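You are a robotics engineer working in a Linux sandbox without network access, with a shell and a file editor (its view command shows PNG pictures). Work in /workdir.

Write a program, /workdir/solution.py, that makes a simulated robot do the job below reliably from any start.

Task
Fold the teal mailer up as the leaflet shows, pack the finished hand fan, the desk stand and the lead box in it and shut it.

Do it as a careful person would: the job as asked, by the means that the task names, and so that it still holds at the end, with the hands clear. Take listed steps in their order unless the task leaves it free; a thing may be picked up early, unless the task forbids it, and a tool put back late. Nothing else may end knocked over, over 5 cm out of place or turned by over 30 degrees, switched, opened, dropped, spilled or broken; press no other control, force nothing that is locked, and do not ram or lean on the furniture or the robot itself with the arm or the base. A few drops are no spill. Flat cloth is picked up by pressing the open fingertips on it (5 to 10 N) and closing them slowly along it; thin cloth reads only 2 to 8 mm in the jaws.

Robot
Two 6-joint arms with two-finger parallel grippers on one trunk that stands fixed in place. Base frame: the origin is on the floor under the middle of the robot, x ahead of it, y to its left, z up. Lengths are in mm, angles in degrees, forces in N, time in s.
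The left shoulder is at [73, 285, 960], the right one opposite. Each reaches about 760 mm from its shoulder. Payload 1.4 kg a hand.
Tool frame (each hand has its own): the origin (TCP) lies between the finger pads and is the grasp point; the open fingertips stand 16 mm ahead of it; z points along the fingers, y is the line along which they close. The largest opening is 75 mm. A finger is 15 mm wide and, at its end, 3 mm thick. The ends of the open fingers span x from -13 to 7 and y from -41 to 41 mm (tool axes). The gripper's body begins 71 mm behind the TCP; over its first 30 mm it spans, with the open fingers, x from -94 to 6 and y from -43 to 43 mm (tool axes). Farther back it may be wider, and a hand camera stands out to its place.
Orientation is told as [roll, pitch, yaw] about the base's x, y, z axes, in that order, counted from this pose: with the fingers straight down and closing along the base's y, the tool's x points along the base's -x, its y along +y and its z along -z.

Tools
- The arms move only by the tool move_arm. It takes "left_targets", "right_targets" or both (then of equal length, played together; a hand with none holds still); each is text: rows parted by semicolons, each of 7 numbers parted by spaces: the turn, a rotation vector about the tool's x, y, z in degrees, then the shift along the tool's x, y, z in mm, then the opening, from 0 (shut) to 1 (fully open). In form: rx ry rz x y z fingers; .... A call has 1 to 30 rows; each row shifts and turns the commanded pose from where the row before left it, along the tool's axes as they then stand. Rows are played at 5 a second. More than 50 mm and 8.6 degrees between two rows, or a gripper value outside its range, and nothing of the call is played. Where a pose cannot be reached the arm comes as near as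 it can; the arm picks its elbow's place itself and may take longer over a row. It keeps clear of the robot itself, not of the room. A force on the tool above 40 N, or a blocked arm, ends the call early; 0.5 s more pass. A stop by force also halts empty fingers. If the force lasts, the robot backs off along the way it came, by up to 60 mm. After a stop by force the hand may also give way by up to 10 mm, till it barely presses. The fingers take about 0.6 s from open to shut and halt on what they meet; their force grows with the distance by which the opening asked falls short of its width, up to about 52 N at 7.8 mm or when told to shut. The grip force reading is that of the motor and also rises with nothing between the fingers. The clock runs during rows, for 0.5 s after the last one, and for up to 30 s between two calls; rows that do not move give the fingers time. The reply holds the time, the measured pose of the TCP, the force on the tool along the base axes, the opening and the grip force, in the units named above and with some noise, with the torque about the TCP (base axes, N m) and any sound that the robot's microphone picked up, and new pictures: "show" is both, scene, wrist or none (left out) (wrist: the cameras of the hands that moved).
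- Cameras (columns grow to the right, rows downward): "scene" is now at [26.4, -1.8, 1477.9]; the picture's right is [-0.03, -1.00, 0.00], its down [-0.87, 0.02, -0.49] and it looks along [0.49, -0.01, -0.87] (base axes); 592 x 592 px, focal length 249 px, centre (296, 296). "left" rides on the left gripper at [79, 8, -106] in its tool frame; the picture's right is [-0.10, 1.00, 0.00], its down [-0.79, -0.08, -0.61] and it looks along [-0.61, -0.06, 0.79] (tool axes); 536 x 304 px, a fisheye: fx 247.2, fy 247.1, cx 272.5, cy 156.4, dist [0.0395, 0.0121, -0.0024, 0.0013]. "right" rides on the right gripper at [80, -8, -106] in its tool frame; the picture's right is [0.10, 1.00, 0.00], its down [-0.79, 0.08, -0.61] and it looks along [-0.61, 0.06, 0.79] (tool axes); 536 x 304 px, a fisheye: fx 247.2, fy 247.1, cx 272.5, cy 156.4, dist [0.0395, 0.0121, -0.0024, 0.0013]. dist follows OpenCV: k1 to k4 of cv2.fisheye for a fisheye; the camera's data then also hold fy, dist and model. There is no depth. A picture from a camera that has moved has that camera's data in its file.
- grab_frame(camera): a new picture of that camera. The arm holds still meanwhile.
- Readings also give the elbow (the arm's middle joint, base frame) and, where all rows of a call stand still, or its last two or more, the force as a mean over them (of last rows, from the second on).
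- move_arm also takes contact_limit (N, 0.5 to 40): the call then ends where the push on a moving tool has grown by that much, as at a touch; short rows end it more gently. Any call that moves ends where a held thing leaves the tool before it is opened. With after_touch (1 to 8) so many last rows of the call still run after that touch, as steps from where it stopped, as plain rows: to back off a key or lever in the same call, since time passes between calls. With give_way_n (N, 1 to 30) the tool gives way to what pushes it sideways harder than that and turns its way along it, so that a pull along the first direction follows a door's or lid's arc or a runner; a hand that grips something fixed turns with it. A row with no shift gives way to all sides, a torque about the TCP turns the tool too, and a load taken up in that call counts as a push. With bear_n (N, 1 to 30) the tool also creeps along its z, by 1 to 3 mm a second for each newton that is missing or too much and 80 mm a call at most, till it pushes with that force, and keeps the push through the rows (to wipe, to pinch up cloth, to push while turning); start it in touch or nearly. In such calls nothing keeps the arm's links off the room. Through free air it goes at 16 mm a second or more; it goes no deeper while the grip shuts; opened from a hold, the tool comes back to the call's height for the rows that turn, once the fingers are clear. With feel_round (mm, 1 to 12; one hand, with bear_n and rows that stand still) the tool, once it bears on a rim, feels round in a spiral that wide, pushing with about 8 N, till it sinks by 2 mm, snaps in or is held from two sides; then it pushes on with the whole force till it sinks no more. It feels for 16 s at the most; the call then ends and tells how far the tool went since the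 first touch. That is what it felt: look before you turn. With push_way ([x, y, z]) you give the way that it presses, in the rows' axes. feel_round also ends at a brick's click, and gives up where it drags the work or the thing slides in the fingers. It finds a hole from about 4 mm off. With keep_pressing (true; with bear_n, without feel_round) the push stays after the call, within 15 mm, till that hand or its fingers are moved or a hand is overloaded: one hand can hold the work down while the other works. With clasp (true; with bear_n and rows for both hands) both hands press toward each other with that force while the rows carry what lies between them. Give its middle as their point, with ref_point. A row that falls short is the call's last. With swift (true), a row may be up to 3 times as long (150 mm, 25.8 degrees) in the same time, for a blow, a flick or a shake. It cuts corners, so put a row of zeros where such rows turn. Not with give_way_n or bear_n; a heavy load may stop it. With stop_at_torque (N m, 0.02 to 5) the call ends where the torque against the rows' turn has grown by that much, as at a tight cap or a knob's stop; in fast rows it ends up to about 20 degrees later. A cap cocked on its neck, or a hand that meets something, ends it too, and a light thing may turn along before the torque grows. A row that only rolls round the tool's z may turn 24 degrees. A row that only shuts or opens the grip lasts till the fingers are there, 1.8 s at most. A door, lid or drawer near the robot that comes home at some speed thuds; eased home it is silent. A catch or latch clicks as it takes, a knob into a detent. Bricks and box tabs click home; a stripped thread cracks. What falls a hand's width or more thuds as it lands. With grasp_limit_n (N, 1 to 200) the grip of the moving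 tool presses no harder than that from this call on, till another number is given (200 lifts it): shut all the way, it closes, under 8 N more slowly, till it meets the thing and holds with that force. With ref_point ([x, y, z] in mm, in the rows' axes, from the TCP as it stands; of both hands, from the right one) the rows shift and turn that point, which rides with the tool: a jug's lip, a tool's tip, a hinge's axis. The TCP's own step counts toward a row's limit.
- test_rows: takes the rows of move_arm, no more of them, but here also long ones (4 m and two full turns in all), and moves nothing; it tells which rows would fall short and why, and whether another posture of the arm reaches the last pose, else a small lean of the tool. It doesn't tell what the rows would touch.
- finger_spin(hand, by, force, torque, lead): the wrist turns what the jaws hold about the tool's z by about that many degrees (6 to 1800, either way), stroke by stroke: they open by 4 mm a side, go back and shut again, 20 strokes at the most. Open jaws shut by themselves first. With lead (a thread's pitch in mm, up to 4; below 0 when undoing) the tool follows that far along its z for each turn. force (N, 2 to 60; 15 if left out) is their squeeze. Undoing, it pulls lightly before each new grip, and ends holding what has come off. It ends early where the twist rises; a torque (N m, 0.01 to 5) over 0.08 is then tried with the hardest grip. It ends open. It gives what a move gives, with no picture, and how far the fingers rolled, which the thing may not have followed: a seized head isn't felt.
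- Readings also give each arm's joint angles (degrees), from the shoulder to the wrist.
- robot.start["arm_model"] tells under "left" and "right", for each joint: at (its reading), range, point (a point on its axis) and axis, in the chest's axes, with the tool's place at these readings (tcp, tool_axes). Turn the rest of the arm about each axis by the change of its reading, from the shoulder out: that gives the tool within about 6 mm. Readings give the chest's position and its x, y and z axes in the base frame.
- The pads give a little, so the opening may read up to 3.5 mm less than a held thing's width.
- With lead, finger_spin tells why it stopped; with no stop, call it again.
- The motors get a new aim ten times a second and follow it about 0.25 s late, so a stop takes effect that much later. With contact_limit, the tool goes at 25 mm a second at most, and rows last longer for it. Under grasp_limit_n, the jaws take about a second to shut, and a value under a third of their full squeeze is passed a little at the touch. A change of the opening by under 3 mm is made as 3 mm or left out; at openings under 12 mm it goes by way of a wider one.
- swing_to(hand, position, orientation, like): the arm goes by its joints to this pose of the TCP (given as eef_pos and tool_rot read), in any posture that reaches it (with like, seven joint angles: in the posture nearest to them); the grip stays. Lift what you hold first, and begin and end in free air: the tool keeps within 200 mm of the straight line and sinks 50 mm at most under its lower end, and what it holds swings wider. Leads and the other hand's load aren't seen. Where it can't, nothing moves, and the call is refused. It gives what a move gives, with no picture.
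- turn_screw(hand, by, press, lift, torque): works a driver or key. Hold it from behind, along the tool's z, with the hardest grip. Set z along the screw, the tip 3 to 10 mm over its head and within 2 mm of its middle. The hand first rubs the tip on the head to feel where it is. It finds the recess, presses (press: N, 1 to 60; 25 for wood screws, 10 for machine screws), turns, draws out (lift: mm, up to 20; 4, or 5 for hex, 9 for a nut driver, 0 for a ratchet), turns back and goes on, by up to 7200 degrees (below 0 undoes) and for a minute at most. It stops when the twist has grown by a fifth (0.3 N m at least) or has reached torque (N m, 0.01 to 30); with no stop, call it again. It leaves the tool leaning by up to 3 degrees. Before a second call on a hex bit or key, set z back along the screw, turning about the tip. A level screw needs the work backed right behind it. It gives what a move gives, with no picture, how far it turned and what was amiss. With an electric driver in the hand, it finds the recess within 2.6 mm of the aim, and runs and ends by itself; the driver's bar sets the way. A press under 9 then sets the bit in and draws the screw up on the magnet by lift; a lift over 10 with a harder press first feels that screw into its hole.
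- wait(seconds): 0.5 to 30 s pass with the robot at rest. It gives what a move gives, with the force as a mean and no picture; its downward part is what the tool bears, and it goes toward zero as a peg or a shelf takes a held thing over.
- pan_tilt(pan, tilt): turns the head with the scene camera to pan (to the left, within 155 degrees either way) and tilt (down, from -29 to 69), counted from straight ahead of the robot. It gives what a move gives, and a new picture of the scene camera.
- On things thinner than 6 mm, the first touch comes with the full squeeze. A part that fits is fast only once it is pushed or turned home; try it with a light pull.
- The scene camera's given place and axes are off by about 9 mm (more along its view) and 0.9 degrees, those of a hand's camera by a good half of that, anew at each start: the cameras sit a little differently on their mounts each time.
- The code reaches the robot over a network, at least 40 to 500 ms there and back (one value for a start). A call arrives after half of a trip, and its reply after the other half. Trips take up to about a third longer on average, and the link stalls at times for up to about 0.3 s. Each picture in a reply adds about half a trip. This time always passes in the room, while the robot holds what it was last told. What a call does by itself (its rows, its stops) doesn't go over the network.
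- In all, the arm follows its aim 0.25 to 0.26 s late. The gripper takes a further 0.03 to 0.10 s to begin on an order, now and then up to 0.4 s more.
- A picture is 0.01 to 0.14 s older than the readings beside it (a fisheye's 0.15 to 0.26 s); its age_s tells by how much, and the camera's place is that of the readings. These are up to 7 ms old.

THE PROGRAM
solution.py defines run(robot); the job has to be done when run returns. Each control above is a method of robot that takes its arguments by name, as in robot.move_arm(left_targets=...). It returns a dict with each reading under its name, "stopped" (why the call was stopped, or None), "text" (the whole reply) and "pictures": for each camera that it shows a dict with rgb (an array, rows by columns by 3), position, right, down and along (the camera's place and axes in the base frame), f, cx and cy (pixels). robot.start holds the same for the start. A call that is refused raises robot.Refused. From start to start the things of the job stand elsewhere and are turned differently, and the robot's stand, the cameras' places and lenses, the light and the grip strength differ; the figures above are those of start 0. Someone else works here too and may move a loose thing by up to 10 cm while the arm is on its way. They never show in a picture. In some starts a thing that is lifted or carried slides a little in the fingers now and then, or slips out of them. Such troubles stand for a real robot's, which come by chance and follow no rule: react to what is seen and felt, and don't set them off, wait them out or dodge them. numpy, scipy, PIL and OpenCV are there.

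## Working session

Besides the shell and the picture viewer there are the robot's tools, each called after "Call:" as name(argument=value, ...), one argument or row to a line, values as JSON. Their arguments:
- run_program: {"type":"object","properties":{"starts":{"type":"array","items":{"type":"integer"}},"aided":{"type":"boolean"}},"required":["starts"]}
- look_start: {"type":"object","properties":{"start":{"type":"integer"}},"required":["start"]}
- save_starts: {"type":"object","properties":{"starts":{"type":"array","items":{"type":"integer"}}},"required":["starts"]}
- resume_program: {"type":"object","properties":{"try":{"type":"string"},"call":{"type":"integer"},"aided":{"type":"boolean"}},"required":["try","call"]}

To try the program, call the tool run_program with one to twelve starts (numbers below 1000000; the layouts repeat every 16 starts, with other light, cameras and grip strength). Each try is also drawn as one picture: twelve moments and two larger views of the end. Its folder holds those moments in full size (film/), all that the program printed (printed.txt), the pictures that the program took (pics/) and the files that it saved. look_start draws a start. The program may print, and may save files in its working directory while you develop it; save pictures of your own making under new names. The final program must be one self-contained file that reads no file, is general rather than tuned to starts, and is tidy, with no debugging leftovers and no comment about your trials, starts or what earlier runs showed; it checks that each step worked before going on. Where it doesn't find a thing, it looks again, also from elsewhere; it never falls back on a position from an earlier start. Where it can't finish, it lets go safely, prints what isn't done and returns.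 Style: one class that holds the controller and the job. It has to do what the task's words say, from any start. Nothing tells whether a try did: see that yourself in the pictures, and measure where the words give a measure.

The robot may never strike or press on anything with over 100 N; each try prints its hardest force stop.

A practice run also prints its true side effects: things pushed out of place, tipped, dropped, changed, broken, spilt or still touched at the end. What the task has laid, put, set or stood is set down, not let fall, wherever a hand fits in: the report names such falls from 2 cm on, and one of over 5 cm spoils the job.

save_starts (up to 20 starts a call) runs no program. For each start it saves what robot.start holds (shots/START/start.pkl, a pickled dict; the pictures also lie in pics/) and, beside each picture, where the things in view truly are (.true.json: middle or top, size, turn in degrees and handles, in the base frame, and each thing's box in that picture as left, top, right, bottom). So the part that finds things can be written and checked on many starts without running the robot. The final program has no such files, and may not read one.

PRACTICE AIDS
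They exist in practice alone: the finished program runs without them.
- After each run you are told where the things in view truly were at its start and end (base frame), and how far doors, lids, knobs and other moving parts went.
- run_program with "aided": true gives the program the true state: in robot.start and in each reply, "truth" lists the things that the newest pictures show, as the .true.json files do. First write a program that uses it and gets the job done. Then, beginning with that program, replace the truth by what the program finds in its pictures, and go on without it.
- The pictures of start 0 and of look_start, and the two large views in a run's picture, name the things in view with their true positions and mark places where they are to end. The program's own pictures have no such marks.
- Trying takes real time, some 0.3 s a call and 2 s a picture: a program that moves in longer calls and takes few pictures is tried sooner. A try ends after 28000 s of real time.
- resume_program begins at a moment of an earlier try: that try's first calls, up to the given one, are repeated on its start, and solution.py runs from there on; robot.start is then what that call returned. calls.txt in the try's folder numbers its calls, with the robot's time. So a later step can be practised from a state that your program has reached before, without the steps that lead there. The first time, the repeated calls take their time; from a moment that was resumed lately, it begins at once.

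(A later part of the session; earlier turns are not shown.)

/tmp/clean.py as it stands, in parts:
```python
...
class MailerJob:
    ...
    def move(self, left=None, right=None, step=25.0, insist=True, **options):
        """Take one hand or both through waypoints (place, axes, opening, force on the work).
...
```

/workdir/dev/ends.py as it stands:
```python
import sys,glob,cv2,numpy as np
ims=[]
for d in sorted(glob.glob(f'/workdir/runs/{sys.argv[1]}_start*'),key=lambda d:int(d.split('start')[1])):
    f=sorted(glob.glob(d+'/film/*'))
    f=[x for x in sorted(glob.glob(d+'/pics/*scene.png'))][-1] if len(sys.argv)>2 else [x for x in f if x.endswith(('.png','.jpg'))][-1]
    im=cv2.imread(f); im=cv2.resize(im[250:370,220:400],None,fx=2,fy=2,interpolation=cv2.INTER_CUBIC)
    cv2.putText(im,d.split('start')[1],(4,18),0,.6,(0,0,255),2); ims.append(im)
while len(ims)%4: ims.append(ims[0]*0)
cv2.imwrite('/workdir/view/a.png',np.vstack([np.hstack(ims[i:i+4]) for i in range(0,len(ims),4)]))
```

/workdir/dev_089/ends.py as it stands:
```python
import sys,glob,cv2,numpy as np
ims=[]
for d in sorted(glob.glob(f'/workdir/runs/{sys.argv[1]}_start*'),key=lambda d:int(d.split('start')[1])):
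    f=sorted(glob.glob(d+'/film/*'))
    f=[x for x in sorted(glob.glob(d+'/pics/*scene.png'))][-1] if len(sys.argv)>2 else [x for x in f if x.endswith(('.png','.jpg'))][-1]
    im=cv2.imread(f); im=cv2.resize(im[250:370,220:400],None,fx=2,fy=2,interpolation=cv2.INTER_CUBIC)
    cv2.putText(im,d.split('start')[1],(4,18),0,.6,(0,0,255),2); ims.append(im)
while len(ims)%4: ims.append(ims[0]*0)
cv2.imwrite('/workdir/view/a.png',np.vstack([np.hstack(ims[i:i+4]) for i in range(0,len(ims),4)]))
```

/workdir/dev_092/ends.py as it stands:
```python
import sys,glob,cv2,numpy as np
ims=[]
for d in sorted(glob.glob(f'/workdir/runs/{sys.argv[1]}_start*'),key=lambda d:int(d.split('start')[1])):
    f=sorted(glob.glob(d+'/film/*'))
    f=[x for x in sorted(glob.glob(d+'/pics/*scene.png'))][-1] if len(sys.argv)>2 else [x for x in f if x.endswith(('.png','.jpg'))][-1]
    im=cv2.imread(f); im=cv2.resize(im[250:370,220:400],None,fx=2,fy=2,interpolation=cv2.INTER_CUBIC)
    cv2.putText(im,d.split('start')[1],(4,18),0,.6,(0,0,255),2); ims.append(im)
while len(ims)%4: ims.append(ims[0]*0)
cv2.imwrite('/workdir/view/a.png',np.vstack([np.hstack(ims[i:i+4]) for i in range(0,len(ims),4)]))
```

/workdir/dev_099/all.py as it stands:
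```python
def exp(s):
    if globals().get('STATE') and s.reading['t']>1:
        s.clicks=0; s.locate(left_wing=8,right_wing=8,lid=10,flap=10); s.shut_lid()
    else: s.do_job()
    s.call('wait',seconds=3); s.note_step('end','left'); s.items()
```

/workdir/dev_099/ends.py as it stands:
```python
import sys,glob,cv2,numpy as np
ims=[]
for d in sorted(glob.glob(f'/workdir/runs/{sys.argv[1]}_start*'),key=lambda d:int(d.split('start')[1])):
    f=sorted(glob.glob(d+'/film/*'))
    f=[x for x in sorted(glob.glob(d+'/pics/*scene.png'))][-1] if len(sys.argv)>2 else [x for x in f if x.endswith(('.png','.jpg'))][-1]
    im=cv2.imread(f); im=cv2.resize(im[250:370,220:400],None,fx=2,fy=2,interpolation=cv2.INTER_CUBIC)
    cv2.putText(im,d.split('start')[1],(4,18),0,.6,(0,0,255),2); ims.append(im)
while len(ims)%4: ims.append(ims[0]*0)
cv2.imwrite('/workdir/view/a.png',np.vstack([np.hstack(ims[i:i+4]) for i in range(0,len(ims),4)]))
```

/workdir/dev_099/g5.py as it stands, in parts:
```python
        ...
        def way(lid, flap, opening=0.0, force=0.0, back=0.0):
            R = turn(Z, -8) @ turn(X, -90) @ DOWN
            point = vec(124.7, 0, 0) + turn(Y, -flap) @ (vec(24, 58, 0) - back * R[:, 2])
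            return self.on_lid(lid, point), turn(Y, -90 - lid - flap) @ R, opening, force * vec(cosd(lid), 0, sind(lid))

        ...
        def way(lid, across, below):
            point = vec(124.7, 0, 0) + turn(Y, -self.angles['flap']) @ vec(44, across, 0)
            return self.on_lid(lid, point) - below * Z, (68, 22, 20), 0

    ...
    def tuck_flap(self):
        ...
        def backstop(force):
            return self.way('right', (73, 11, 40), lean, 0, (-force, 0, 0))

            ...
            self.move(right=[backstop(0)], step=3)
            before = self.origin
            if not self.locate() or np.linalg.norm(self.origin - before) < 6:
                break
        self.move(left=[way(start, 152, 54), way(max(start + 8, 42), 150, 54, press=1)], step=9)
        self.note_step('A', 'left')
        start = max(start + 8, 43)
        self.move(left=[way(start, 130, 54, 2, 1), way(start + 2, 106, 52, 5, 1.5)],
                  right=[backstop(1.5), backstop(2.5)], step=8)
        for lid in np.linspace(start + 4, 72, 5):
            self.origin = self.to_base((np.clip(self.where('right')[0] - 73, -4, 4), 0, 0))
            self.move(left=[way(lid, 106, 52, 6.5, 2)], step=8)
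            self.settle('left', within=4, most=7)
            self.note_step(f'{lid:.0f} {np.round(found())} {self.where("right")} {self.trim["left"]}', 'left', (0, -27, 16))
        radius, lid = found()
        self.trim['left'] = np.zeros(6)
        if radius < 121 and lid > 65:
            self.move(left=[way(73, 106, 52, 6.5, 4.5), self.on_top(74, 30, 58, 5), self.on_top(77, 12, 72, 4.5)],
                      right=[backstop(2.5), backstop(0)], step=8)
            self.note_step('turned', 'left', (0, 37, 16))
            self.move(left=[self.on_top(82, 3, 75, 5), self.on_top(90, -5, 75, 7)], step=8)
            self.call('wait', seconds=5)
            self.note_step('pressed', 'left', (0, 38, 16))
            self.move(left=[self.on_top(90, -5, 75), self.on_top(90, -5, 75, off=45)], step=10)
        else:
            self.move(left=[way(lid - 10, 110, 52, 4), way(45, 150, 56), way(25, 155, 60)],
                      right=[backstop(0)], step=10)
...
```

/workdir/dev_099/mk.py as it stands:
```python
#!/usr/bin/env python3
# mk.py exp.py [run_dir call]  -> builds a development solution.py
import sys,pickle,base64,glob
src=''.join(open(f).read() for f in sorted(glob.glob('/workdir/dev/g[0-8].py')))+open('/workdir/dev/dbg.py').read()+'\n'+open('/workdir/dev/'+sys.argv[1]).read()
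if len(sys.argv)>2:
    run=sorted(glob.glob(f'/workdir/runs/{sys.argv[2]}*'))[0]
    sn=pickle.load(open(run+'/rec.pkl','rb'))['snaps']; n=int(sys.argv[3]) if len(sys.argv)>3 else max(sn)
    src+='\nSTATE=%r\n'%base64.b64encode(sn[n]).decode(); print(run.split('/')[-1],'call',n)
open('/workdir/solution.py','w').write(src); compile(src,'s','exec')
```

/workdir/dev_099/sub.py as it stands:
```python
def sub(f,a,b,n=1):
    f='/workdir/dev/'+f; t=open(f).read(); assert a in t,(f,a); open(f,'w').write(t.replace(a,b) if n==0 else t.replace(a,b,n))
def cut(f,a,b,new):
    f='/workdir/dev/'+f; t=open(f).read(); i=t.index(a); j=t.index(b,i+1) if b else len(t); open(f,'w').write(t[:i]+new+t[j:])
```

```bash
cd /workdir && cat dev/g1.py
```

```text
class MailerJob:
    def __init__(self, robot):
        self.robot = robot
        self.reading = robot.start
        self.command = {hand: self.read_pose(hand) for hand in HANDS}
        self.goal = dict(self.command)
        self.opening = {hand: min(1.0, self.reading[hand + '_opening'] / 75) for hand in HANDS}
        self.heading = {hand: np.zeros(6) for hand in HANDS}
        self.push = {hand: np.zeros(3) for hand in HANDS}
        self.trim = {hand: np.zeros(6) for hand in HANDS}
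        self.error = {hand: np.zeros(16) for hand in HANDS}
        self.origin, self.yaw, self.angles = vec(350, 0, TABLE), 0.0, {}
        self.places, self.awkward, self.cramped, self.table_colour = {}, set(), set(), {}
        self.head = self.other_teal = self.free = self.work = self.far = self.first = None
        self.held = self.grip = self.carried = self.seat = None
        self.clicks, self.tabs_home = 0, {}

    # ------------------------------------------------------------------ the arms

    def call(self, control, **arguments):
        reply = getattr(self.robot, control)(**arguments)
        if 'left_eef_pos' in reply:
            self.reading = reply
        self.clicks += reply['text'].count('click')
        return reply

    def read_pose(self, hand):
        angles = Rotation.from_euler('xyz', self.reading[hand + '_tool_rot'], degrees=True)
        return vec(*self.reading[hand + '_eef_pos']), angles.as_matrix() @ DOWN

    def read_joints(self, hand):
        q = inverse(hand, *self.read_pose(hand))
        return np.delete(vec(*self.reading[hand + '_joint angles']), 2) if q is None else q

    @staticmethod
    def weight_torque(hand, q):
        """The torque that a kilogram at the hand's middle puts on each joint."""
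        _, R, J = forward(hand, q)
        return -9.81 * (J[2] + np.cross(J[3:].T, R @ vec(-0.04, 0, -0.11))[:, 2])

    def trail(self, hand, q):
        """By how much friction holds each joint back from its command."""
        return (FRICTION[0] + FRICTION[1] * np.abs(self.weight_torque(hand, q))) * self.heading[hand]

    def misreading(self, hand, q, error, lag):
        """By how much the joints truly stand off their readings."""
        return error[:6] + SAG * self.weight_torque(hand, q) - PLAY * lag

    def true_pose(self, hand, q, error, lag):
        """Where the TCP is at these readings; the error holds the joints' offsets and the shoulder's."""
        p, R, _ = forward(hand, q + self.misreading(hand, q, error, lag))
        tilt = turn(Y, error[9])
        return CHEST + tilt @ (p - CHEST) + error[6:9], tilt @ R

    def pose(self, hand):
        q = self.read_joints(hand)
        return self.true_pose(hand, q, self.error[hand], self.trail(hand, q))

    def joints_for(self, hand, p, R):
        """The readings at which the TCP truly has this pose."""
        error, tilt = self.error[hand], turn(Y, -self.error[hand][9])
        q = inverse(hand, *within_reach(hand, CHEST + tilt @ (p - error[6:9] - CHEST), tilt @ R))
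        return q - self.misreading(hand, q, error, self.trail(hand, q))

    def swing(self, hand, p, R):
        """Go to a pose through free air, which also makes the commanded pose known."""
        self.heading[hand] = np.sign(self.joints_for(hand, p, R) - self.read_joints(hand))
        q = self.joints_for(hand, p, R)
        self.command[hand] = forward(hand, q + self.trail(hand, q))[:2]
        angles = Rotation.from_matrix(self.command[hand][1] @ DOWN).as_euler('xyz', degrees=True)
        self.call('swing_to', hand=hand, position=self.command[hand][0].tolist(), orientation=angles.tolist(),
                  like=np.insert(q, 2, 0).tolist())
        self.goal[hand], self.push[hand], self.trim[hand] = (p, R), np.zeros(3), np.zeros(6)

    def move(self, left=None, right=None, step=25.0, insist=True, **options):
        """Take one hand or both through waypoints (place, axes, opening, force on the work).

        What a waypoint leaves out stays as it is.  Each joint is led by what friction and the
        force will hold it back.  Where a touch on the table stops a hand on its course, it goes on once.
        """
        ways = {}
        for hand, way in (('left', left), ('right', right)):
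            if way is not None:
                ways[hand] = [(*self.goal[hand], self.opening[hand], self.push[hand])]
                for point in way:
                    point = (*point, None, None, None, None)[:4]
                    ways[hand].append(tuple(old if new is None else new for old, new in zip(ways[hand][-1], point)))
        rows, heads_for = {hand: [] for hand in ways}, []
        for i in range(1, max(map(len, ways.values()))):
            legs = {hand: (way[min(i, len(way)) - 1], way[min(i, len(way) - 1)]) for hand, way in ways.items()}
            lengths = [apart(a, b) + (2.5 * np.linalg.norm(b[3] - a[3]), 0) for a, b in legs.values()]
            count = max(1, math.ceil(np.max(np.divide(lengths, (step, 6.5))) - 1e-6))
            heads_for += [i] * count
            for hand, (a, b) in legs.items():
                rows[hand] += [(*between(a, b, t), b[2], a[3] + t * (b[3] - a[3]))
                               for t in np.linspace(0, 1, count + 1)[1:]]
        for hand, way in ways.items():
            if apart(way[0], way[-1])[0] > 45:
                self.trim[hand] = np.zeros(6)
            if not way[1][3].any():
                self.goal[hand] = self.pose(hand)
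        done = 0
        while done < len(heads_for):
            aims = {hand: [self.aim(hand, *row) for row in rows[hand][done:done + 24]] for hand in ways}
            reply, played = self.play(aims, **options)
            done += played
            if reply['stopped'] and (self.carried or 'left the tool' not in reply['stopped']):
                break
        if (insist and 'at 40 N' in (reply['stopped'] or '')
                and all(apart(self.pose(hand), rows[hand][done - 1])[0] < 30 for hand in ways)):
            rest = {hand: way[min(heads_for[done - 1], len(way) - 1):] for hand, way in ways.items()}
            return self.move(**rest, step=step, insist=False, **options)
        return reply

    def aim(self, hand, p, R, opening, push):
        """The pose to command so that the hand comes to (p, R) and pushes with this force."""
        change = self.joints_for(hand, p, R) - self.joints_for(hand, *self.goal[hand])
        self.heading[hand] = np.clip(self.heading[hand] + change / 0.15, -1, 1)
        q = self.joints_for(hand, p, R)
        arm = forward(hand, q)[2].T @ np.vstack([np.eye(3), np.cross(R[:, 2] * 0.016, np.eye(3)).T])
        self.goal[hand], self.opening[hand], self.push[hand] = (p, R), opening, push
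        q = q + self.trail(hand, q) + arm @ push / STIFFNESS + self.trim[hand]
        p, R, _ = forward(hand, np.clip(q, JOINT_RANGE[:, 0] + 1, JOINT_RANGE[:, 1] - 1))
        return p - X * min(0, off_trunk(p, R)), R, opening

    def play(self, aims, **options):
        """Send commanded poses as rows, dividing those that are too long; also tells how many were played."""
        paths, numbers = {hand: [self.command[hand]] for hand in aims}, []
        for number, poses in enumerate(zip(*aims.values()), 1):
            legs = [(path, path[-1], pose) for path, pose in zip(paths.values(), poses)]
            parts = math.ceil(max(1, *((apart(a, b) / (48, 8.4)).max() for _, a, b in legs)))
            numbers += [number] * parts
            for path, a, b in legs:
                path += [(*between(a, b, (k + 1) / parts), b[2]) for k in range(parts)]
        for first in range(0, len(numbers), 30):
            last = min(first + 30, len(numbers))
            reply = self.call('move_arm', **{hand + '_targets': as_rows(path[first:last + 1])
                                             for hand, path in paths.items()},
                              **options)
            short = re.findall(r'(left|right) hand out of reach.*?\(row (\d+):.*?short by ([\d.]+) mm and ([\d.]+)',
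                               reply['text'])
            ended = re.findall(r'stopped in row (\d+)', reply['text']) or [row for _, row, _, _ in short]
            last = min([last] + [first + max(int(row), 1) for row in ended])
            for hand, path in paths.items():
                self.command[hand] = path[last][:2]
            for hand, _, *missing in short:
                row = apart(paths[hand][last - 1], paths[hand][last]) * (1, 3)
                share = vec(*missing) * (1, 3) @ row / (row @ row + 1e-6)
                self.command[hand] = between(paths[hand][last], paths[hand][last - 1], min(share, 1))
                self.goal[hand] = self.pose(hand)
            if reply['stopped']:
                self.resume(aims)
            if reply['stopped'] or short:
                break
        return reply, numbers[last - 1]

    def resume(self, moved):
        """After a stop, the robot commands the measured poses; a hand that holds the work presses again."""
        self.command = {hand: self.read_pose(hand) for hand in HANDS}
        for hand in HANDS:
            if hand in moved:
                self.goal[hand] = self.pose(hand)
                self.push[hand], self.trim[hand], self.heading[hand] = np.zeros(3), np.zeros(6), np.zeros(6)
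            elif self.push[hand].any():
                push = self.push[hand]
                self.play({hand: [self.aim(hand, *self.goal[hand], self.opening[hand], push * t)
                                  for t in (0.3, 0.7, 1)]})

    def settle(self, *hands, within=1.5, tries=3, most=2.0):
        """Take out what is left of the joints' lag; a wrist joint is led by so many degrees at the most."""
        for _ in range(tries):
            late = [hand for hand in hands if apart(self.pose(hand), self.goal[hand])[0] > within]
            if not late:
                return
            for hand in late:
                lag = self.joints_for(hand, *self.goal[hand]) - self.read_joints(hand)
                far = np.abs(lag) > vec(0.08, 0.08, 0.1, 0.2, 0.2, 0.4)
                onward = far & (lag * self.heading[hand] > 0.9 * np.abs(lag))
                limit = vec(2, 2, 2, most, most, most)
                self.trim[hand] = np.clip(self.trim[hand] + np.where(onward, lag, 0), -limit, limit)
                self.heading[hand] = np.where(far, np.sign(lag), self.heading[hand])
            self.move(**{hand: [()] for hand in late})

    # ------------------------------------------------------------------ frames

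    def axes(self):
        return turn(Z, self.yaw)

    def to_base(self, point):
        return self.origin + np.asarray(point, float) @ self.axes().T

    def to_box(self, point):
        return (point - self.origin) @ self.axes()

    def at(self, point, R, opening=None, push=(0, 0, 0), spot=(0, 0, 16)):
        """The waypoint that puts a spot of the tool at a point of the box frame."""
        R = self.axes() @ R
        return self.to_base(point) - R @ vec(*spot), R, opening, self.axes() @ vec(*push)

    def where(self, hand, spot=(0, 0, 16)):
        p, R = self.pose(hand)
        return self.to_box(p + R @ vec(*spot))

    # ------------------------------------------------------------------ the cameras

    def shot(self, camera, reply=None):
        """A picture, with the camera's calibrated place and axes added to it."""
        if camera != 'scene':
            self.call('wait', seconds=0.5)                   # a hand's picture is older than its readings
        reply = reply or self.call('grab_frame', camera=camera)
        picture = dict(reply['pictures'][camera], name=camera)
        picture['teal'], picture['bright'], picture['blue'] = colours(picture)
        place, axes = vec(*picture['position']), camera_axes(picture)
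        if camera == 'scene':
            picture['view'] = self.head or (place, axes)
        else:
            (p, R), q = self.read_pose(camera), self.read_joints(camera)
            told = None if self.push[camera].any() else inverse(camera, *self.command[camera])
            picture['lag'] = self.trail(camera, q) if told is None else np.clip(told - q, -2.4, 2.4)
            picture['joints'], picture['mount'] = q, (R.T @ (place - p), R.T @ axes)
            picture['view'] = self.hand_view(picture, self.error[camera])
        if camera in self.table_colour:
            self.classify(picture)
        return picture

    def hand_view(self, picture, error):
        p, R = self.true_pose(picture['name'], picture['joints'], error, picture['lag'])
        return p + R @ (picture['mount'][0] + error[10:13]), R @ from_rotvec(error[13:]) @ picture['mount'][1]

    def find_blank(self, picture):
        """Place the flat blank by laying its shape over the teal on the table."""
        teal = self.ground_map(picture, (picture['teal'] > 0.12) & (picture['blue'] < 0.09))
        score, self.origin, self.yaw = best_match(teal, folded({}), range(-70, 71, 2))
        return score > 0.7

    def fit_blank(self, picture):
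        """The camera's place and axes in the box frame, from the flat blank's outline.

        Also gives the weight matrix of that estimate; None where too little of the outline shows.
        """
        points, ways = along_polygon(np.c_[BLANK, np.full(len(BLANK), CARD)], 6)
        outward = np.cross(Z, ways)
        place, axes = self.to_box(picture['view'][0]), self.axes().T @ picture['view'][1]
        spread = vec(20, 20, 20, 5, 5, 5) if picture['name'] != 'scene' else vec(15, 15, 15, 2, 2, 2)

        def pixels(x, p):
            return project(picture, place + x[:3], from_rotvec(x[3:]) @ axes, p)

        x = np.zeros(6)
        for reach in (30, 25, 20, 12, 8, 5, 4, 3) if picture['name'] != 'scene' else (8, 5, 3, 3):
            uv = pixels(x, points)
            normal = (pixels(x, points + ways) - uv)[:, ::-1] * vec(1, -1)
            normal /= np.linalg.norm(normal, axis=1)[:, None]
            normal *= np.sign(np.sum(normal * (pixels(x, points + outward) - uv), 1))[:, None]
            s = np.arange(-reach - 3, reach + 3.1, 0.5)
            line = uv[:, None] + s[None, :, None] * normal[:, None]
            teal, bright = sample(picture['teal'], line), sample(picture['bright'], line)
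            border = (teal[:, :-12] > 0.13) & (teal[:, 12:] < 0.04) & (bright[:, 12:] > 0.9 * bright[:, :-12])
            drop = np.nan_to_num(np.where(border, teal[:, 4:-8] - teal[:, 8:-4], 0))
            drop *= np.exp(-0.5 * (s[6:-6] / reach) ** 2)
            good = drop.max(1) > 0.03
            if good.sum() < 40:
                return None
            first = drop.argmax(1)[good]
            across = np.take_along_axis(teal[good], first[:, None] + np.arange(13), 1)
            share = np.clip((across - across[:, -1:]) / (across[:, :1] - across[:, -1:]), 0, 1).sum(1)
            found = uv[good] + (s[first] + 0.5 * share - 0.25)[:, None] * normal[good]
            prior = (reach / 3 / spread) ** 2
            for _ in range(4):
                miss = np.array([np.sum((pixels(x + 0.01 * d, points[good]) - found) * normal[good], 1)
                                 for d in np.vstack([np.zeros(6), np.eye(6)])])
                slope, weight = (miss[1:] - miss[0]) / 0.01, 1 / (1 + (4 * miss[0] / reach) ** 2)
                information = (slope * weight) @ slope.T + np.diag(prior)
                x = x - np.linalg.solve(information, slope @ (weight * miss[0]) + prior * x)
        if np.median(np.abs(miss[0])) > 0.8:
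            return None
        return place + x[:3], from_rotvec(x[3:]) @ axes, information

    @staticmethod
    def find_fingertips(pictures):
        """The pixels of the two open fingertips: the ends of what is dark in all of the pictures."""
        green = np.percentile([p['rgb'][..., 1] for p in pictures], 70, axis=0).astype(np.float32)
        green = cv2.resize(cv2.GaussianBlur(green, (0, 0), 0.6), None, fx=4, fy=4, interpolation=cv2.INTER_CUBIC)
        tips = []
        for sign in (-1, 1):
            u, v = np.round(4 * project(pictures[0], *pictures[0]['mount'], vec(7, 39 * sign, 16))).astype(int)
            window = green[v - 100:v + 200, u - 130:u + 130]
            dark = window < (np.percentile(window, 3) + np.percentile(window, 65)) / 2
            _, labels = cv2.connectedComponents(dark.astype(np.uint8))
            finger = np.bincount(labels[-1][labels[-1] > 0], minlength=1).argmax()
            rows, columns = np.nonzero((labels == finger) & dark)
            if not len(rows) or rows.min() == 0:
                return None
            tips.append(vec(columns[rows < rows.min() + 6].mean() + 0.5 + u - 130, rows.min() + v - 100) / 4)
        return np.array(tips)

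    def solve_calibration(self, sights, tips):
        """Fit both arms' misreadings, their cameras' mounts and the blank's place to the sights."""
        spread = vec(0.7, 0.4, 0.4, 3, 1.6, 1.8, 1.6, 1.6, 1.6, 0.35, 4, 4.5, 5, 0.5, 0.4, 0.4)
        usual = vec(0, 0.16, 0.06, 0.96, 0, 0, -0.7, 0, -1.4, -1, 0, 0, 0, 0, 0, 0)
        scatter, weights = vec(0.05, 0.07, 0.06, 0.35, 0.22, 0.25), []
        for picture, fit in sights:
            loose = np.diag(vec(7, 7, 8, 0.7, 0.7, 0.7) ** 2)
            if picture['name'] != 'scene':
                tcp, _, J = forward(picture['name'], picture['joints'])
                lever = np.cross(J[3:].T, (picture['view'][0] - tcp) / 1000).T
                J = np.vstack([self.axes().T @ (J[:3] + lever) * 17.45, self.axes().T @ J[3:]]) * scatter
                loose = J @ J.T + np.diag(vec(0.4, 0.4, 0.4, 0.05, 0.05, 0.05) ** 2)
            weights.append(np.linalg.cholesky(np.linalg.inv(np.linalg.inv(fit[2]) + loose)).T)

        def misses(x):
            errors = {'left': x[:16], 'right': x[16:32]}
            origin, axes = vec(x[32], x[33], TABLE), turn(Z, x[34])
            out = []
            for (picture, fit), weight in zip(sights, weights):
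                hand = picture['name']
                place, view = picture['view'] if hand == 'scene' else self.hand_view(picture, errors[hand])
                out.append(weight @ np.r_[(place - origin) @ axes - fit[0], to_rotvec(axes.T @ view @ fit[1].T)])
            for hand, error in errors.items():
                home = forward(hand, inverse(hand, vec(350, 320 * SIDE[hand], 850), DOWN))[2][:3] * 17.45
                out.append((error - usual + np.r_[np.zeros(6), home @ error[:6], np.zeros(7)]) / spread)
                if tips[hand] is not None:
                    picture = next(p for p, _ in sights if p['name'] == hand)
                    place, view = picture['mount'][0] + error[10:13], from_rotvec(error[13:]) @ picture['mount'][1]
                    pixels = project(picture, place, view, np.array([[7, -39, 16], [7, 39, 16]]))
                    out.append((pixels - tips[hand]).ravel() / 0.5)
            return np.concatenate(out)

        x = np.r_[self.error['left'], self.error['right'], self.origin[:2], self.yaw]
        for stage in range(4):
            miss = misses(x)
            slope = np.array([misses(x + 0.01 * d) - miss for d in np.eye(len(x))]) / 0.01
            trust = 1 / (1 + (miss / 4) ** 2) if stage else 1
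            x = x - np.linalg.solve((slope * trust) @ slope.T, slope @ (trust * miss))
        self.error = {'left': x[:16], 'right': x[16:32]}
        self.origin, self.yaw = vec(x[32], x[33], TABLE), x[34]

    @staticmethod
    def round_blank(picture, fit):
        """The colours of the table just outside the flat blank."""
        points, ways = along_polygon(np.c_[BLANK, np.zeros(len(BLANK))], 10)
        pixels = project(picture, *fit[:2], points + 22 * np.cross(Z, ways))
        found = np.nan_to_num([sample(layer.astype(float), pixels) for layer in np.moveaxis(picture['rgb'], -1, 0)]).T
        return found[(found[:, 0] > 1.05 * found[:, 2]) & (found[:, 0] > 70)]

    def park(self, *hands):
        self.move(**{hand: [(vec(240, 430 * SIDE[hand], 960), DOWN, 1.0, np.zeros(3))] for hand in hands}, step=45)

    def view_poses(self, hand, count=8):
        """Poses, as unlike each other as can be, from which a hand's camera sees most of the flat blank."""
        picture, mirror, poses = self.shot(hand), vec(1, SIDE[hand], 1), []
        outline = self.to_base(along_polygon(np.c_[BLANK, np.zeros(len(BLANK))], 12)[0])
        for x, y, *lean in itertools.product((350, 440, 530), (40, 220), (0, 30, 60), (-15, 10, 35), (-30, 20, 70)):
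            R = leaning(*lean) * mirror * mirror[:, None]
            p = vec(x, y, TABLE + 125) * mirror
            pixels = project(picture, p + R @ picture['mount'][0], R @ picture['mount'][1], outline)
            if (slack(hand, p, R) > 12 and ((p + HAND_CORNERS @ R.T).min(0) > (215, -999, TABLE + 80)).all()
                    and ((pixels > 10) & (pixels < (526, 294))).all(1).mean() > 0.5):
                poses.append((inverse(hand, p, R) * (2, 2, 1.5, 1, 1, 0.6), p, R))
        chosen = poses[len(poses) // 2:][:1]
        while len(chosen) < min(count, len(poses)):
            chosen.append(max(poses, key=lambda pose: min(np.linalg.norm(pose[0] - other[0]) for other in chosen)))
        return [pose[1:] for pose in sorted(chosen, key=lambda pose: pose[0][5])]

    def sight_blank(self):
        """A scene picture that shows the flat blank, and the camera's place as it follows from the blank's outline."""
        self.head = None
        for pan, tilt in ((0, 58), (0, 66), (20, 55), (-20, 55)):
            picture = self.shot('scene', self.call('pan_tilt', pan=pan, tilt=tilt))
            fit = self.find_blank(picture) and self.fit_blank(picture)
            if fit:
                return picture, fit
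        raise RuntimeError('the mailer was not found')

    def calibrate(self):
        """Use the flat blank as the target that calibrates the arms and all three cameras.

        Tells whether it has lain still meanwhile.
        """
        sights, tips = [self.sight_blank()], {}
        for hand in HANDS:
            pictures = []
            for p, R in self.view_poses(hand):
                self.travel(hand, (p, R, 1.0), (p, R), step=45)
                pictures.append(self.shot(hand))
            self.rise(hand)
            self.park(hand)
            tips[hand] = self.find_fingertips(pictures)
            fits = [(picture, fit) for picture in pictures for fit in [self.fit_blank(picture)] if fit]
            if len(fits) < 2:
                return False
            sights += fits
        self.solve_calibration(sights, tips)
        self.head = self.to_base(sights[0][1][0]), self.axes() @ sights[0][1][1]
        self.goal = {hand: self.pose(hand) for hand in HANDS}
        for camera in ('scene', *HANDS):
            found = [self.round_blank(*sight) for sight in sights if sight[0]['name'] == camera]
            self.table_colour[camera] = np.median(np.vstack(found), 0)
        self.debug('calibrated', ''.join(p['name'][0] for p, _ in sights), self.origin, self.yaw)
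        again = self.fit_blank(self.shot('scene'))
        self.debug('again', again and apart(again, sights[0][1]))
        return bool(again) and apart(again, sights[0][1])[0] < 14
```

```bash
cd /workdir && cat dev/tr2.py; python3 dev/tr2.py 099 | cut -c1-220; for r in runs/099_start* runs/093_start* runs/089_start*; do echo -n "$(basename $r) "; awk '/MARK wings in/{f=1} f' $r/log.txt | grep -E '^\[[0-9]+\] [0-9]+ \[' | head -5 | sed -E 's/^\[[0-9]+\] ([0-9]+) \[ *([0-9]+)\. +([0-9]+)\.\] \[ *([0-9.]+).*/\1:\2,\3,\4/' | tr '\n' ' '; echo; done
```

```text
import pickle,sys,re,glob,numpy as np
for run in sorted(sum([glob.glob(f'/workdir/runs/{n}_start*') for n in sys.argv[1:]],[])):
    try: log=open(run+'/log.txt').read(); d=pickle.load(open(run+'/rec.pkl','rb'))
    except Exception: continue
    R={x['n']:x for x in d['rec']}
    def tr(n):
        T={t['name'].replace('teal mailer ',''):t for t in R[n]['r']['truth']}
        m=T['teal mailer']; return m['centre'][0],m['yaw']+90,T['lid']['now'],T['tuck flap']['now']
    a=re.search(r'\[(\d+)\] A:',log); e=re.search(r'\[(\d+)\] 72 \[(.*?)\]',log); t=re.search(r'\[(\d+)\] turned: .*? e=\[(.*?)\].*?F=\[(.*?)\]',log)
    if not a: continue
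    try:
        n=int(a[1]); b0,b1,b2=tr(n-1),tr(n),tr(n+1); c=tr(int(e[1])); u=tr(int(t[1]))
        print(run[-11:],f'pre l={b0[2]:.0f} f={b0[3]:.0f} | A dx={b1[0]-b0[0]:.0f} l={b1[2]:.0f} f={b1[3]:.0f} | dx={b2[0]-b0[0]:.0f} l={b2[2]:.0f} f={b2[3]:.0f} | end dx={c[0]-b0[0]:.0f} dyaw={c[1]-b0[1]:.0f} l={c[2]:.0f} f={c[3]:.0f} found {e[2]} | turned l={u[2]:.0f} f={u[3]:.0f} e={t[2]} F={t[3]}')
    except Exception as x: print(run,x)
099_start44 pre l=32 f=66 | A dx=0 l=42 f=66 | dx=2 l=57 f=98 | end dx=-3 dyaw=-3 l=70 f=132 found 113.  71. | turned l=76 f=100 e= 7.8  1.6 -2.5 F=-0.6  2.   4.1
099_start49 pre l=30 f=65 | A dx=0 l=42 f=65 | dx=1 l=53 f=103 | end dx=2 dyaw=-1 l=70 f=124 found 107.  69. | turned l=75 f=101 e= 7.7 -1.   0.9 F=-0.4  1.7  3.3
099_start50 pre l=31 f=67 | A dx=0 l=41 f=68 | dx=0 l=52 f=113 | end dx=2 dyaw=-1 l=69 f=124 found 110.  70. | turned l=76 f=100 e=10.4  0.4 -0.9 F=0.2 1.8 2.9
099_start51 pre l=31 f=65 | A dx=0 l=42 f=66 | dx=-1 l=55 f=103 | end dx=-13 dyaw=1 l=66 f=132 found 110.  71. | turned l=68 f=107 e=10.7 -0.8  4.  F=-0.1  1.5  6.5
099_start52 pre l=33 f=67 | A dx=0 l=42 f=68 | dx=0 l=54 f=116 | end dx=4 dyaw=-3 l=70 f=128 found 110.  71. | turned l=78 f=99 e= 9.7  0.8 -1.7 F=-1.   2.6  3.6
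099_start53 pre l=30 f=67 | A dx=0 l=41 f=68 | dx=0 l=51 f=114 | end dx=0 dyaw=-2 l=68 f=125 found 108.  69. | turned l=76 f=101 e=11.2  0.4  0.3 F=-0.1  2.4  4.4
099_start54 pre l=31 f=66 | A dx=0 l=42 f=66 | dx=0 l=53 f=109 | end dx=1 dyaw=-1 l=70 f=123 found 108.  69. | turned l=78 f=99 e= 9.9 -1.9 -2.7 F=-0.   2.4  3. 
099_start55 pre l=31 f=67 | A dx=0 l=40 f=68 | dx=1 l=51 f=110 | end dx=4 dyaw=-2 l=68 f=124 found 104.  68. | turned l=76 f=100 e=10.  -1.2  1.1 F=-1.3  1.7  3.6
099_start56 pre l=30 f=67 | A dx=0 l=42 f=68 | dx=-1 l=51 f=113 | end dx=-5 dyaw=-1 l=70 f=129 found 109.  71. | turned l=78 f=99 e= 9.2 -0.7 -2.3 F=-0.6  1.5  3.5
099_start57 pre l=31 f=66 | A dx=0 l=41 f=66 | dx=-2 l=52 f=109 | end dx=-29 dyaw=2 l=60 f=139 found 112.  70. | turned l=53 f=125 e=17.1 -1.2 10.5 F=-0.1  2.3  5.9
099_start58 pre l=30 f=65 | A dx=0 l=43 f=67 | dx=0 l=53 f=112 | end dx=-8 dyaw=-3 l=67 f=132 found 111.  70. | turned l=70 f=103 e=11.8 -1.8  3.5 F=-1.2  1.5  5.1
099_start59 pre l=31 f=66 | A dx=0 l=41 f=68 | dx=-1 l=51 f=114 | end dx=-4 dyaw=-1 l=69 f=128 found 113.  70. | turned l=75 f=101 e= 9.5 -1.  -0.5 F=-0.4  1.   3.3
099_start44 47:113,48,77.7 53:109,53,79.9 60:101,54,65.6 66:109,63,65.4 72:113,71,68.2 
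099_start49 47:114,49,74. 53:106,51,73. 60:106,57,73. 66:110,64,72.9 72:107,69,72.9 
099_start50 47:110,47,74. 53:106,51,72.9 60:106,57,72.8 66:110,64,73. 72:110,70,73. 
099_start51 47:112,49,77.1 53:103,49,65.5 60:110,57,63.6 66:111,64,67.2 72:110,71,70.8 
099_start52 47:111,48,77.2 53:103,50,72.5 60:105,55,72.3 66:111,65,72.7 72:110,71,73. 
099_start53 47:111,47,74.4 53:104,52,72.6 60:111,58,71.5 66:105,62,73. 72:108,69,73.5 
099_start54 47:111,49,76.3 53:105,52,73.2 60:109,59,72.4 66:110,61,70.1 72:108,69,72.9 
099_start55 47:113,48,74.4 53:111,55,73.5 60:112,58,73.1 66:103,61,73. 72:104,68,72.7 
099_start56 47:113,48,74.8 53:104,50,71.1 60:105,56,71.2 66:105,62,71.5 72:109,71,72.4 
099_start57 47:107,45,73.3 53:105,49,60.7 60:107,56,64.3 66:109,63,68.2 72:112,70,72.1 
099_start58 47:110,48,76.5 53:103,55,73.8 60:102,53,65.6 66:106,62,66.9 72:111,70,69.6 
099_start59 47:111,48,75.9 53:104,49,69.4 60:107,56,71.6 66:113,65,72.4 72:113,70,72.9 
093_start29 47:111,48,73.3 53:105,51,73. 60:110,59,73. 66:110,65,73.1 72:109,71,73.1 
093_start36 47:107,45,76.2 53:103,51,73.1 60:105,55,72.3 66:109,63,70.6 72:108,69,71.7 
093_start39 47:117,47,79.2 53:110,52,80.6 60:111,60,80.4 66:106,63,80.7 72:104,64,83.1 
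093_start41 47:110,49,76. 53:101,53,74. 60:104,56,72.8 66:104,63,72. 72:110,71,72.8 
093_start42 47:111,47,75.7 53:106,51,73. 60:110,58,72.9 66:104,63,72.9 72:112,71,72.7 
093_start43 47:110,47,78. 53:105,51,74.1 60:106,57,72.8 66:111,65,72.7 72:111,71,72.9 
093_start44 47:110,48,77.7 53:113,55,75.4 60:113,58,73.3 66:111,63,73.2 72:104,67,72.7 
093_start45 47:108,45,76.2 53:101,54,74.3 60:106,56,71.5 66:105,62,72.2 72:111,69,69.6 
093_start46 47:110,48,75.8 53:105,51,73. 60:105,57,72.9 66:110,64,72.9 72:109,71,72.9 
093_start47 47:110,48,77.3 53:113,53,73.9 60:108,57,73.8 66:105,62,73. 72:109,70,72.9 
093_start48 47:109,45,75.9 53:104,51,72.8 60:105,56,72.6 66:105,64,72.7 72:112,72,73. 
093_start49 
089_start23 47:110,48,80.3 53:111,52,76.4 60:100,54,71.5 66:110,64,67.1 72:114,71,70.8 
089_start29 47:107,46,75.8 53:105,52,73.4 60:110,58,73. 66:105,61,72.9 72:110,71,72.8 
089_start30 47:115,47,75. 53:103,51,74.6 60:107,57,72.7 66:112,65,72.9 72:111,71,73. 
089_start31 47:112,47,74.1 53:104,51,73.1 60:105,56,72.2 66:105,63,72.7 72:112,71,72.9 
089_start32 47:106,47,79. 53:111,54,76.2 60:111,58,73.2 66:103,60,68.9 72:109,69,69.5 
089_start33 47:114,48,76.1 53:105,51,73.7 60:106,56,72.9 66:109,65,73.1 72:109,71,72.9 
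089_start34 47:112,48,75.1 53:103,50,73.4 60:105,56,72.9 66:105,62,72.7 72:111,71,73.1 
089_start35 47:111,47,76.8 53:106,54,74. 60:105,57,72.7 66:109,64,72.7 72:106,69,72.7 
089_start36 
089_start37 47:113,48,74.5 53:106,52,73.4 60:112,58,72.8 66:105,62,72.9 72:110,71,72.9 
089_start38 47:112,47,74.6 53:105,51,73.6 60:110,58,73.1 66:111,64,73. 72:105,68,73. 
089_start40 47:109,48,76.9 53:110,55,73.7 60:104,54,70.8 66:110,64,70.9 72:114,71,72.2 
```

```bash
cd /workdir && python3 dev/ends.py 099 1
```

```text
(no output)
```

View /workdir/view/a.png

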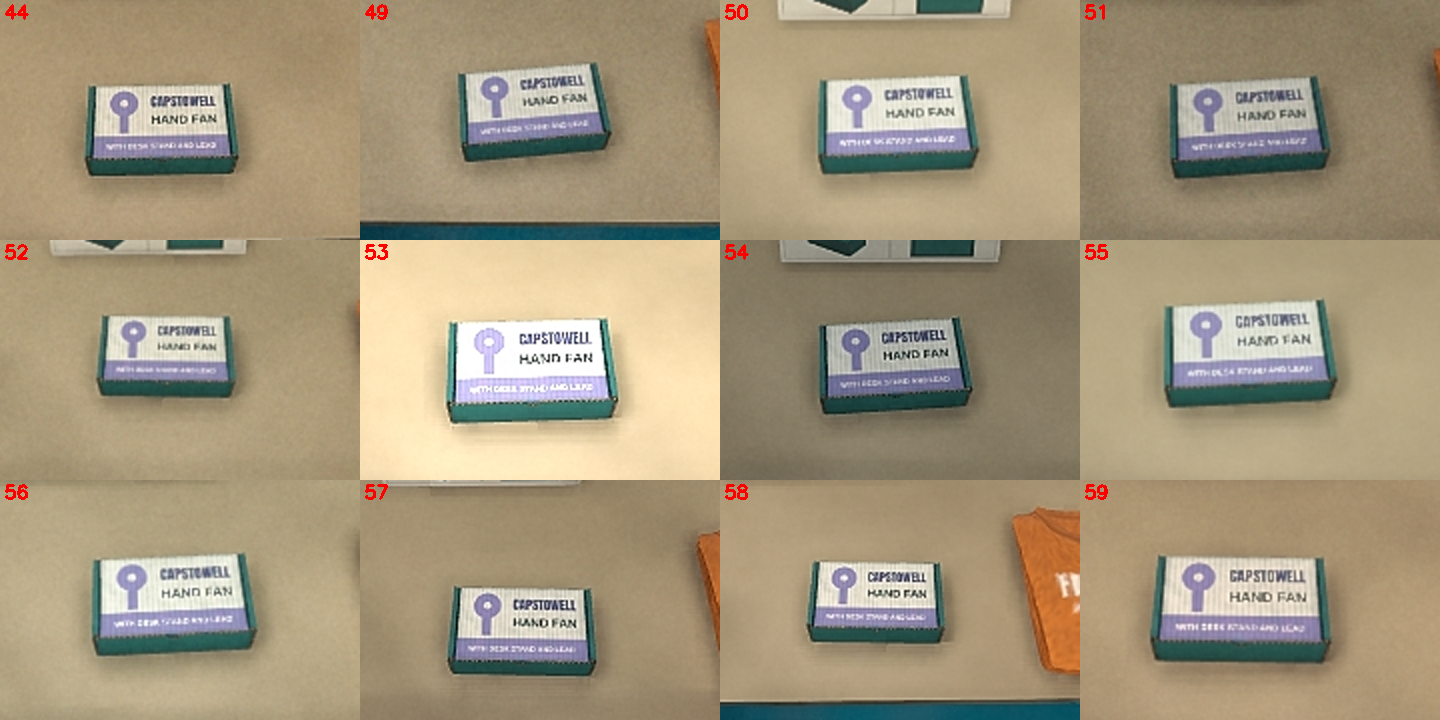

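```bash
cd /workdir && python3 - <<'E'
exec(open('/workdir/dev/sub.py').read())
sub('g5.py',"right=[backstop(1.5), backstop(2.5)], step=8)","right=[backstop(1), backstop(1.5)], step=8)")
sub('g5.py',"self.move(left=[way(lid, 106, 52, 6.5, 2)], step=8)","self.move(left=[way(lid, 106, 52, 6, 2)], step=8)")
sub('g5.py',"way(73, 106, 52, 6.5, 4.5)","way(73, 106, 52, 6, 4.5)")
sub('g5.py',"right=[backstop(2.5), backstop(0)], step=8)","right=[backstop(1.5), backstop(0)], step=8)")
E
grep -n "backstop(" dev/g5.py; python3 dev/mk.py all.py && python3 dev/mock.py | tail -3; python3 dev/final.py /tmp/clean.py
```

```text
154:        def backstop(force):
166:            self.move(right=[backstop(0)], step=3)
174:                  right=[backstop(1), backstop(1.5)], step=8)
184:                      right=[backstop(1.5), backstop(0)], step=8)
192:                      right=[backstop(0)], step=10)
right 45 375 578 {'lift_lid': (-9, 219), 'bend_back_wall': (-1, 35), 'leave_side_wall': (31, 14, 9.2, 'block', 'tf', [-18.0, -99.0, 60.0]), 'lay': (19, 136, 0.0, 'f-root', 'fw', [-17.0, -2.0, 26.0]), 'fold_flap': (7, 194), 'tuck_wings': (2, 173), 'tuck_flap': (2, 213)}
unused methods set() unused attrs set()
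unknown self. set()
unused top set()
1882 lines; longest [120, 120, 120, 120, 120] over 120: 0
```

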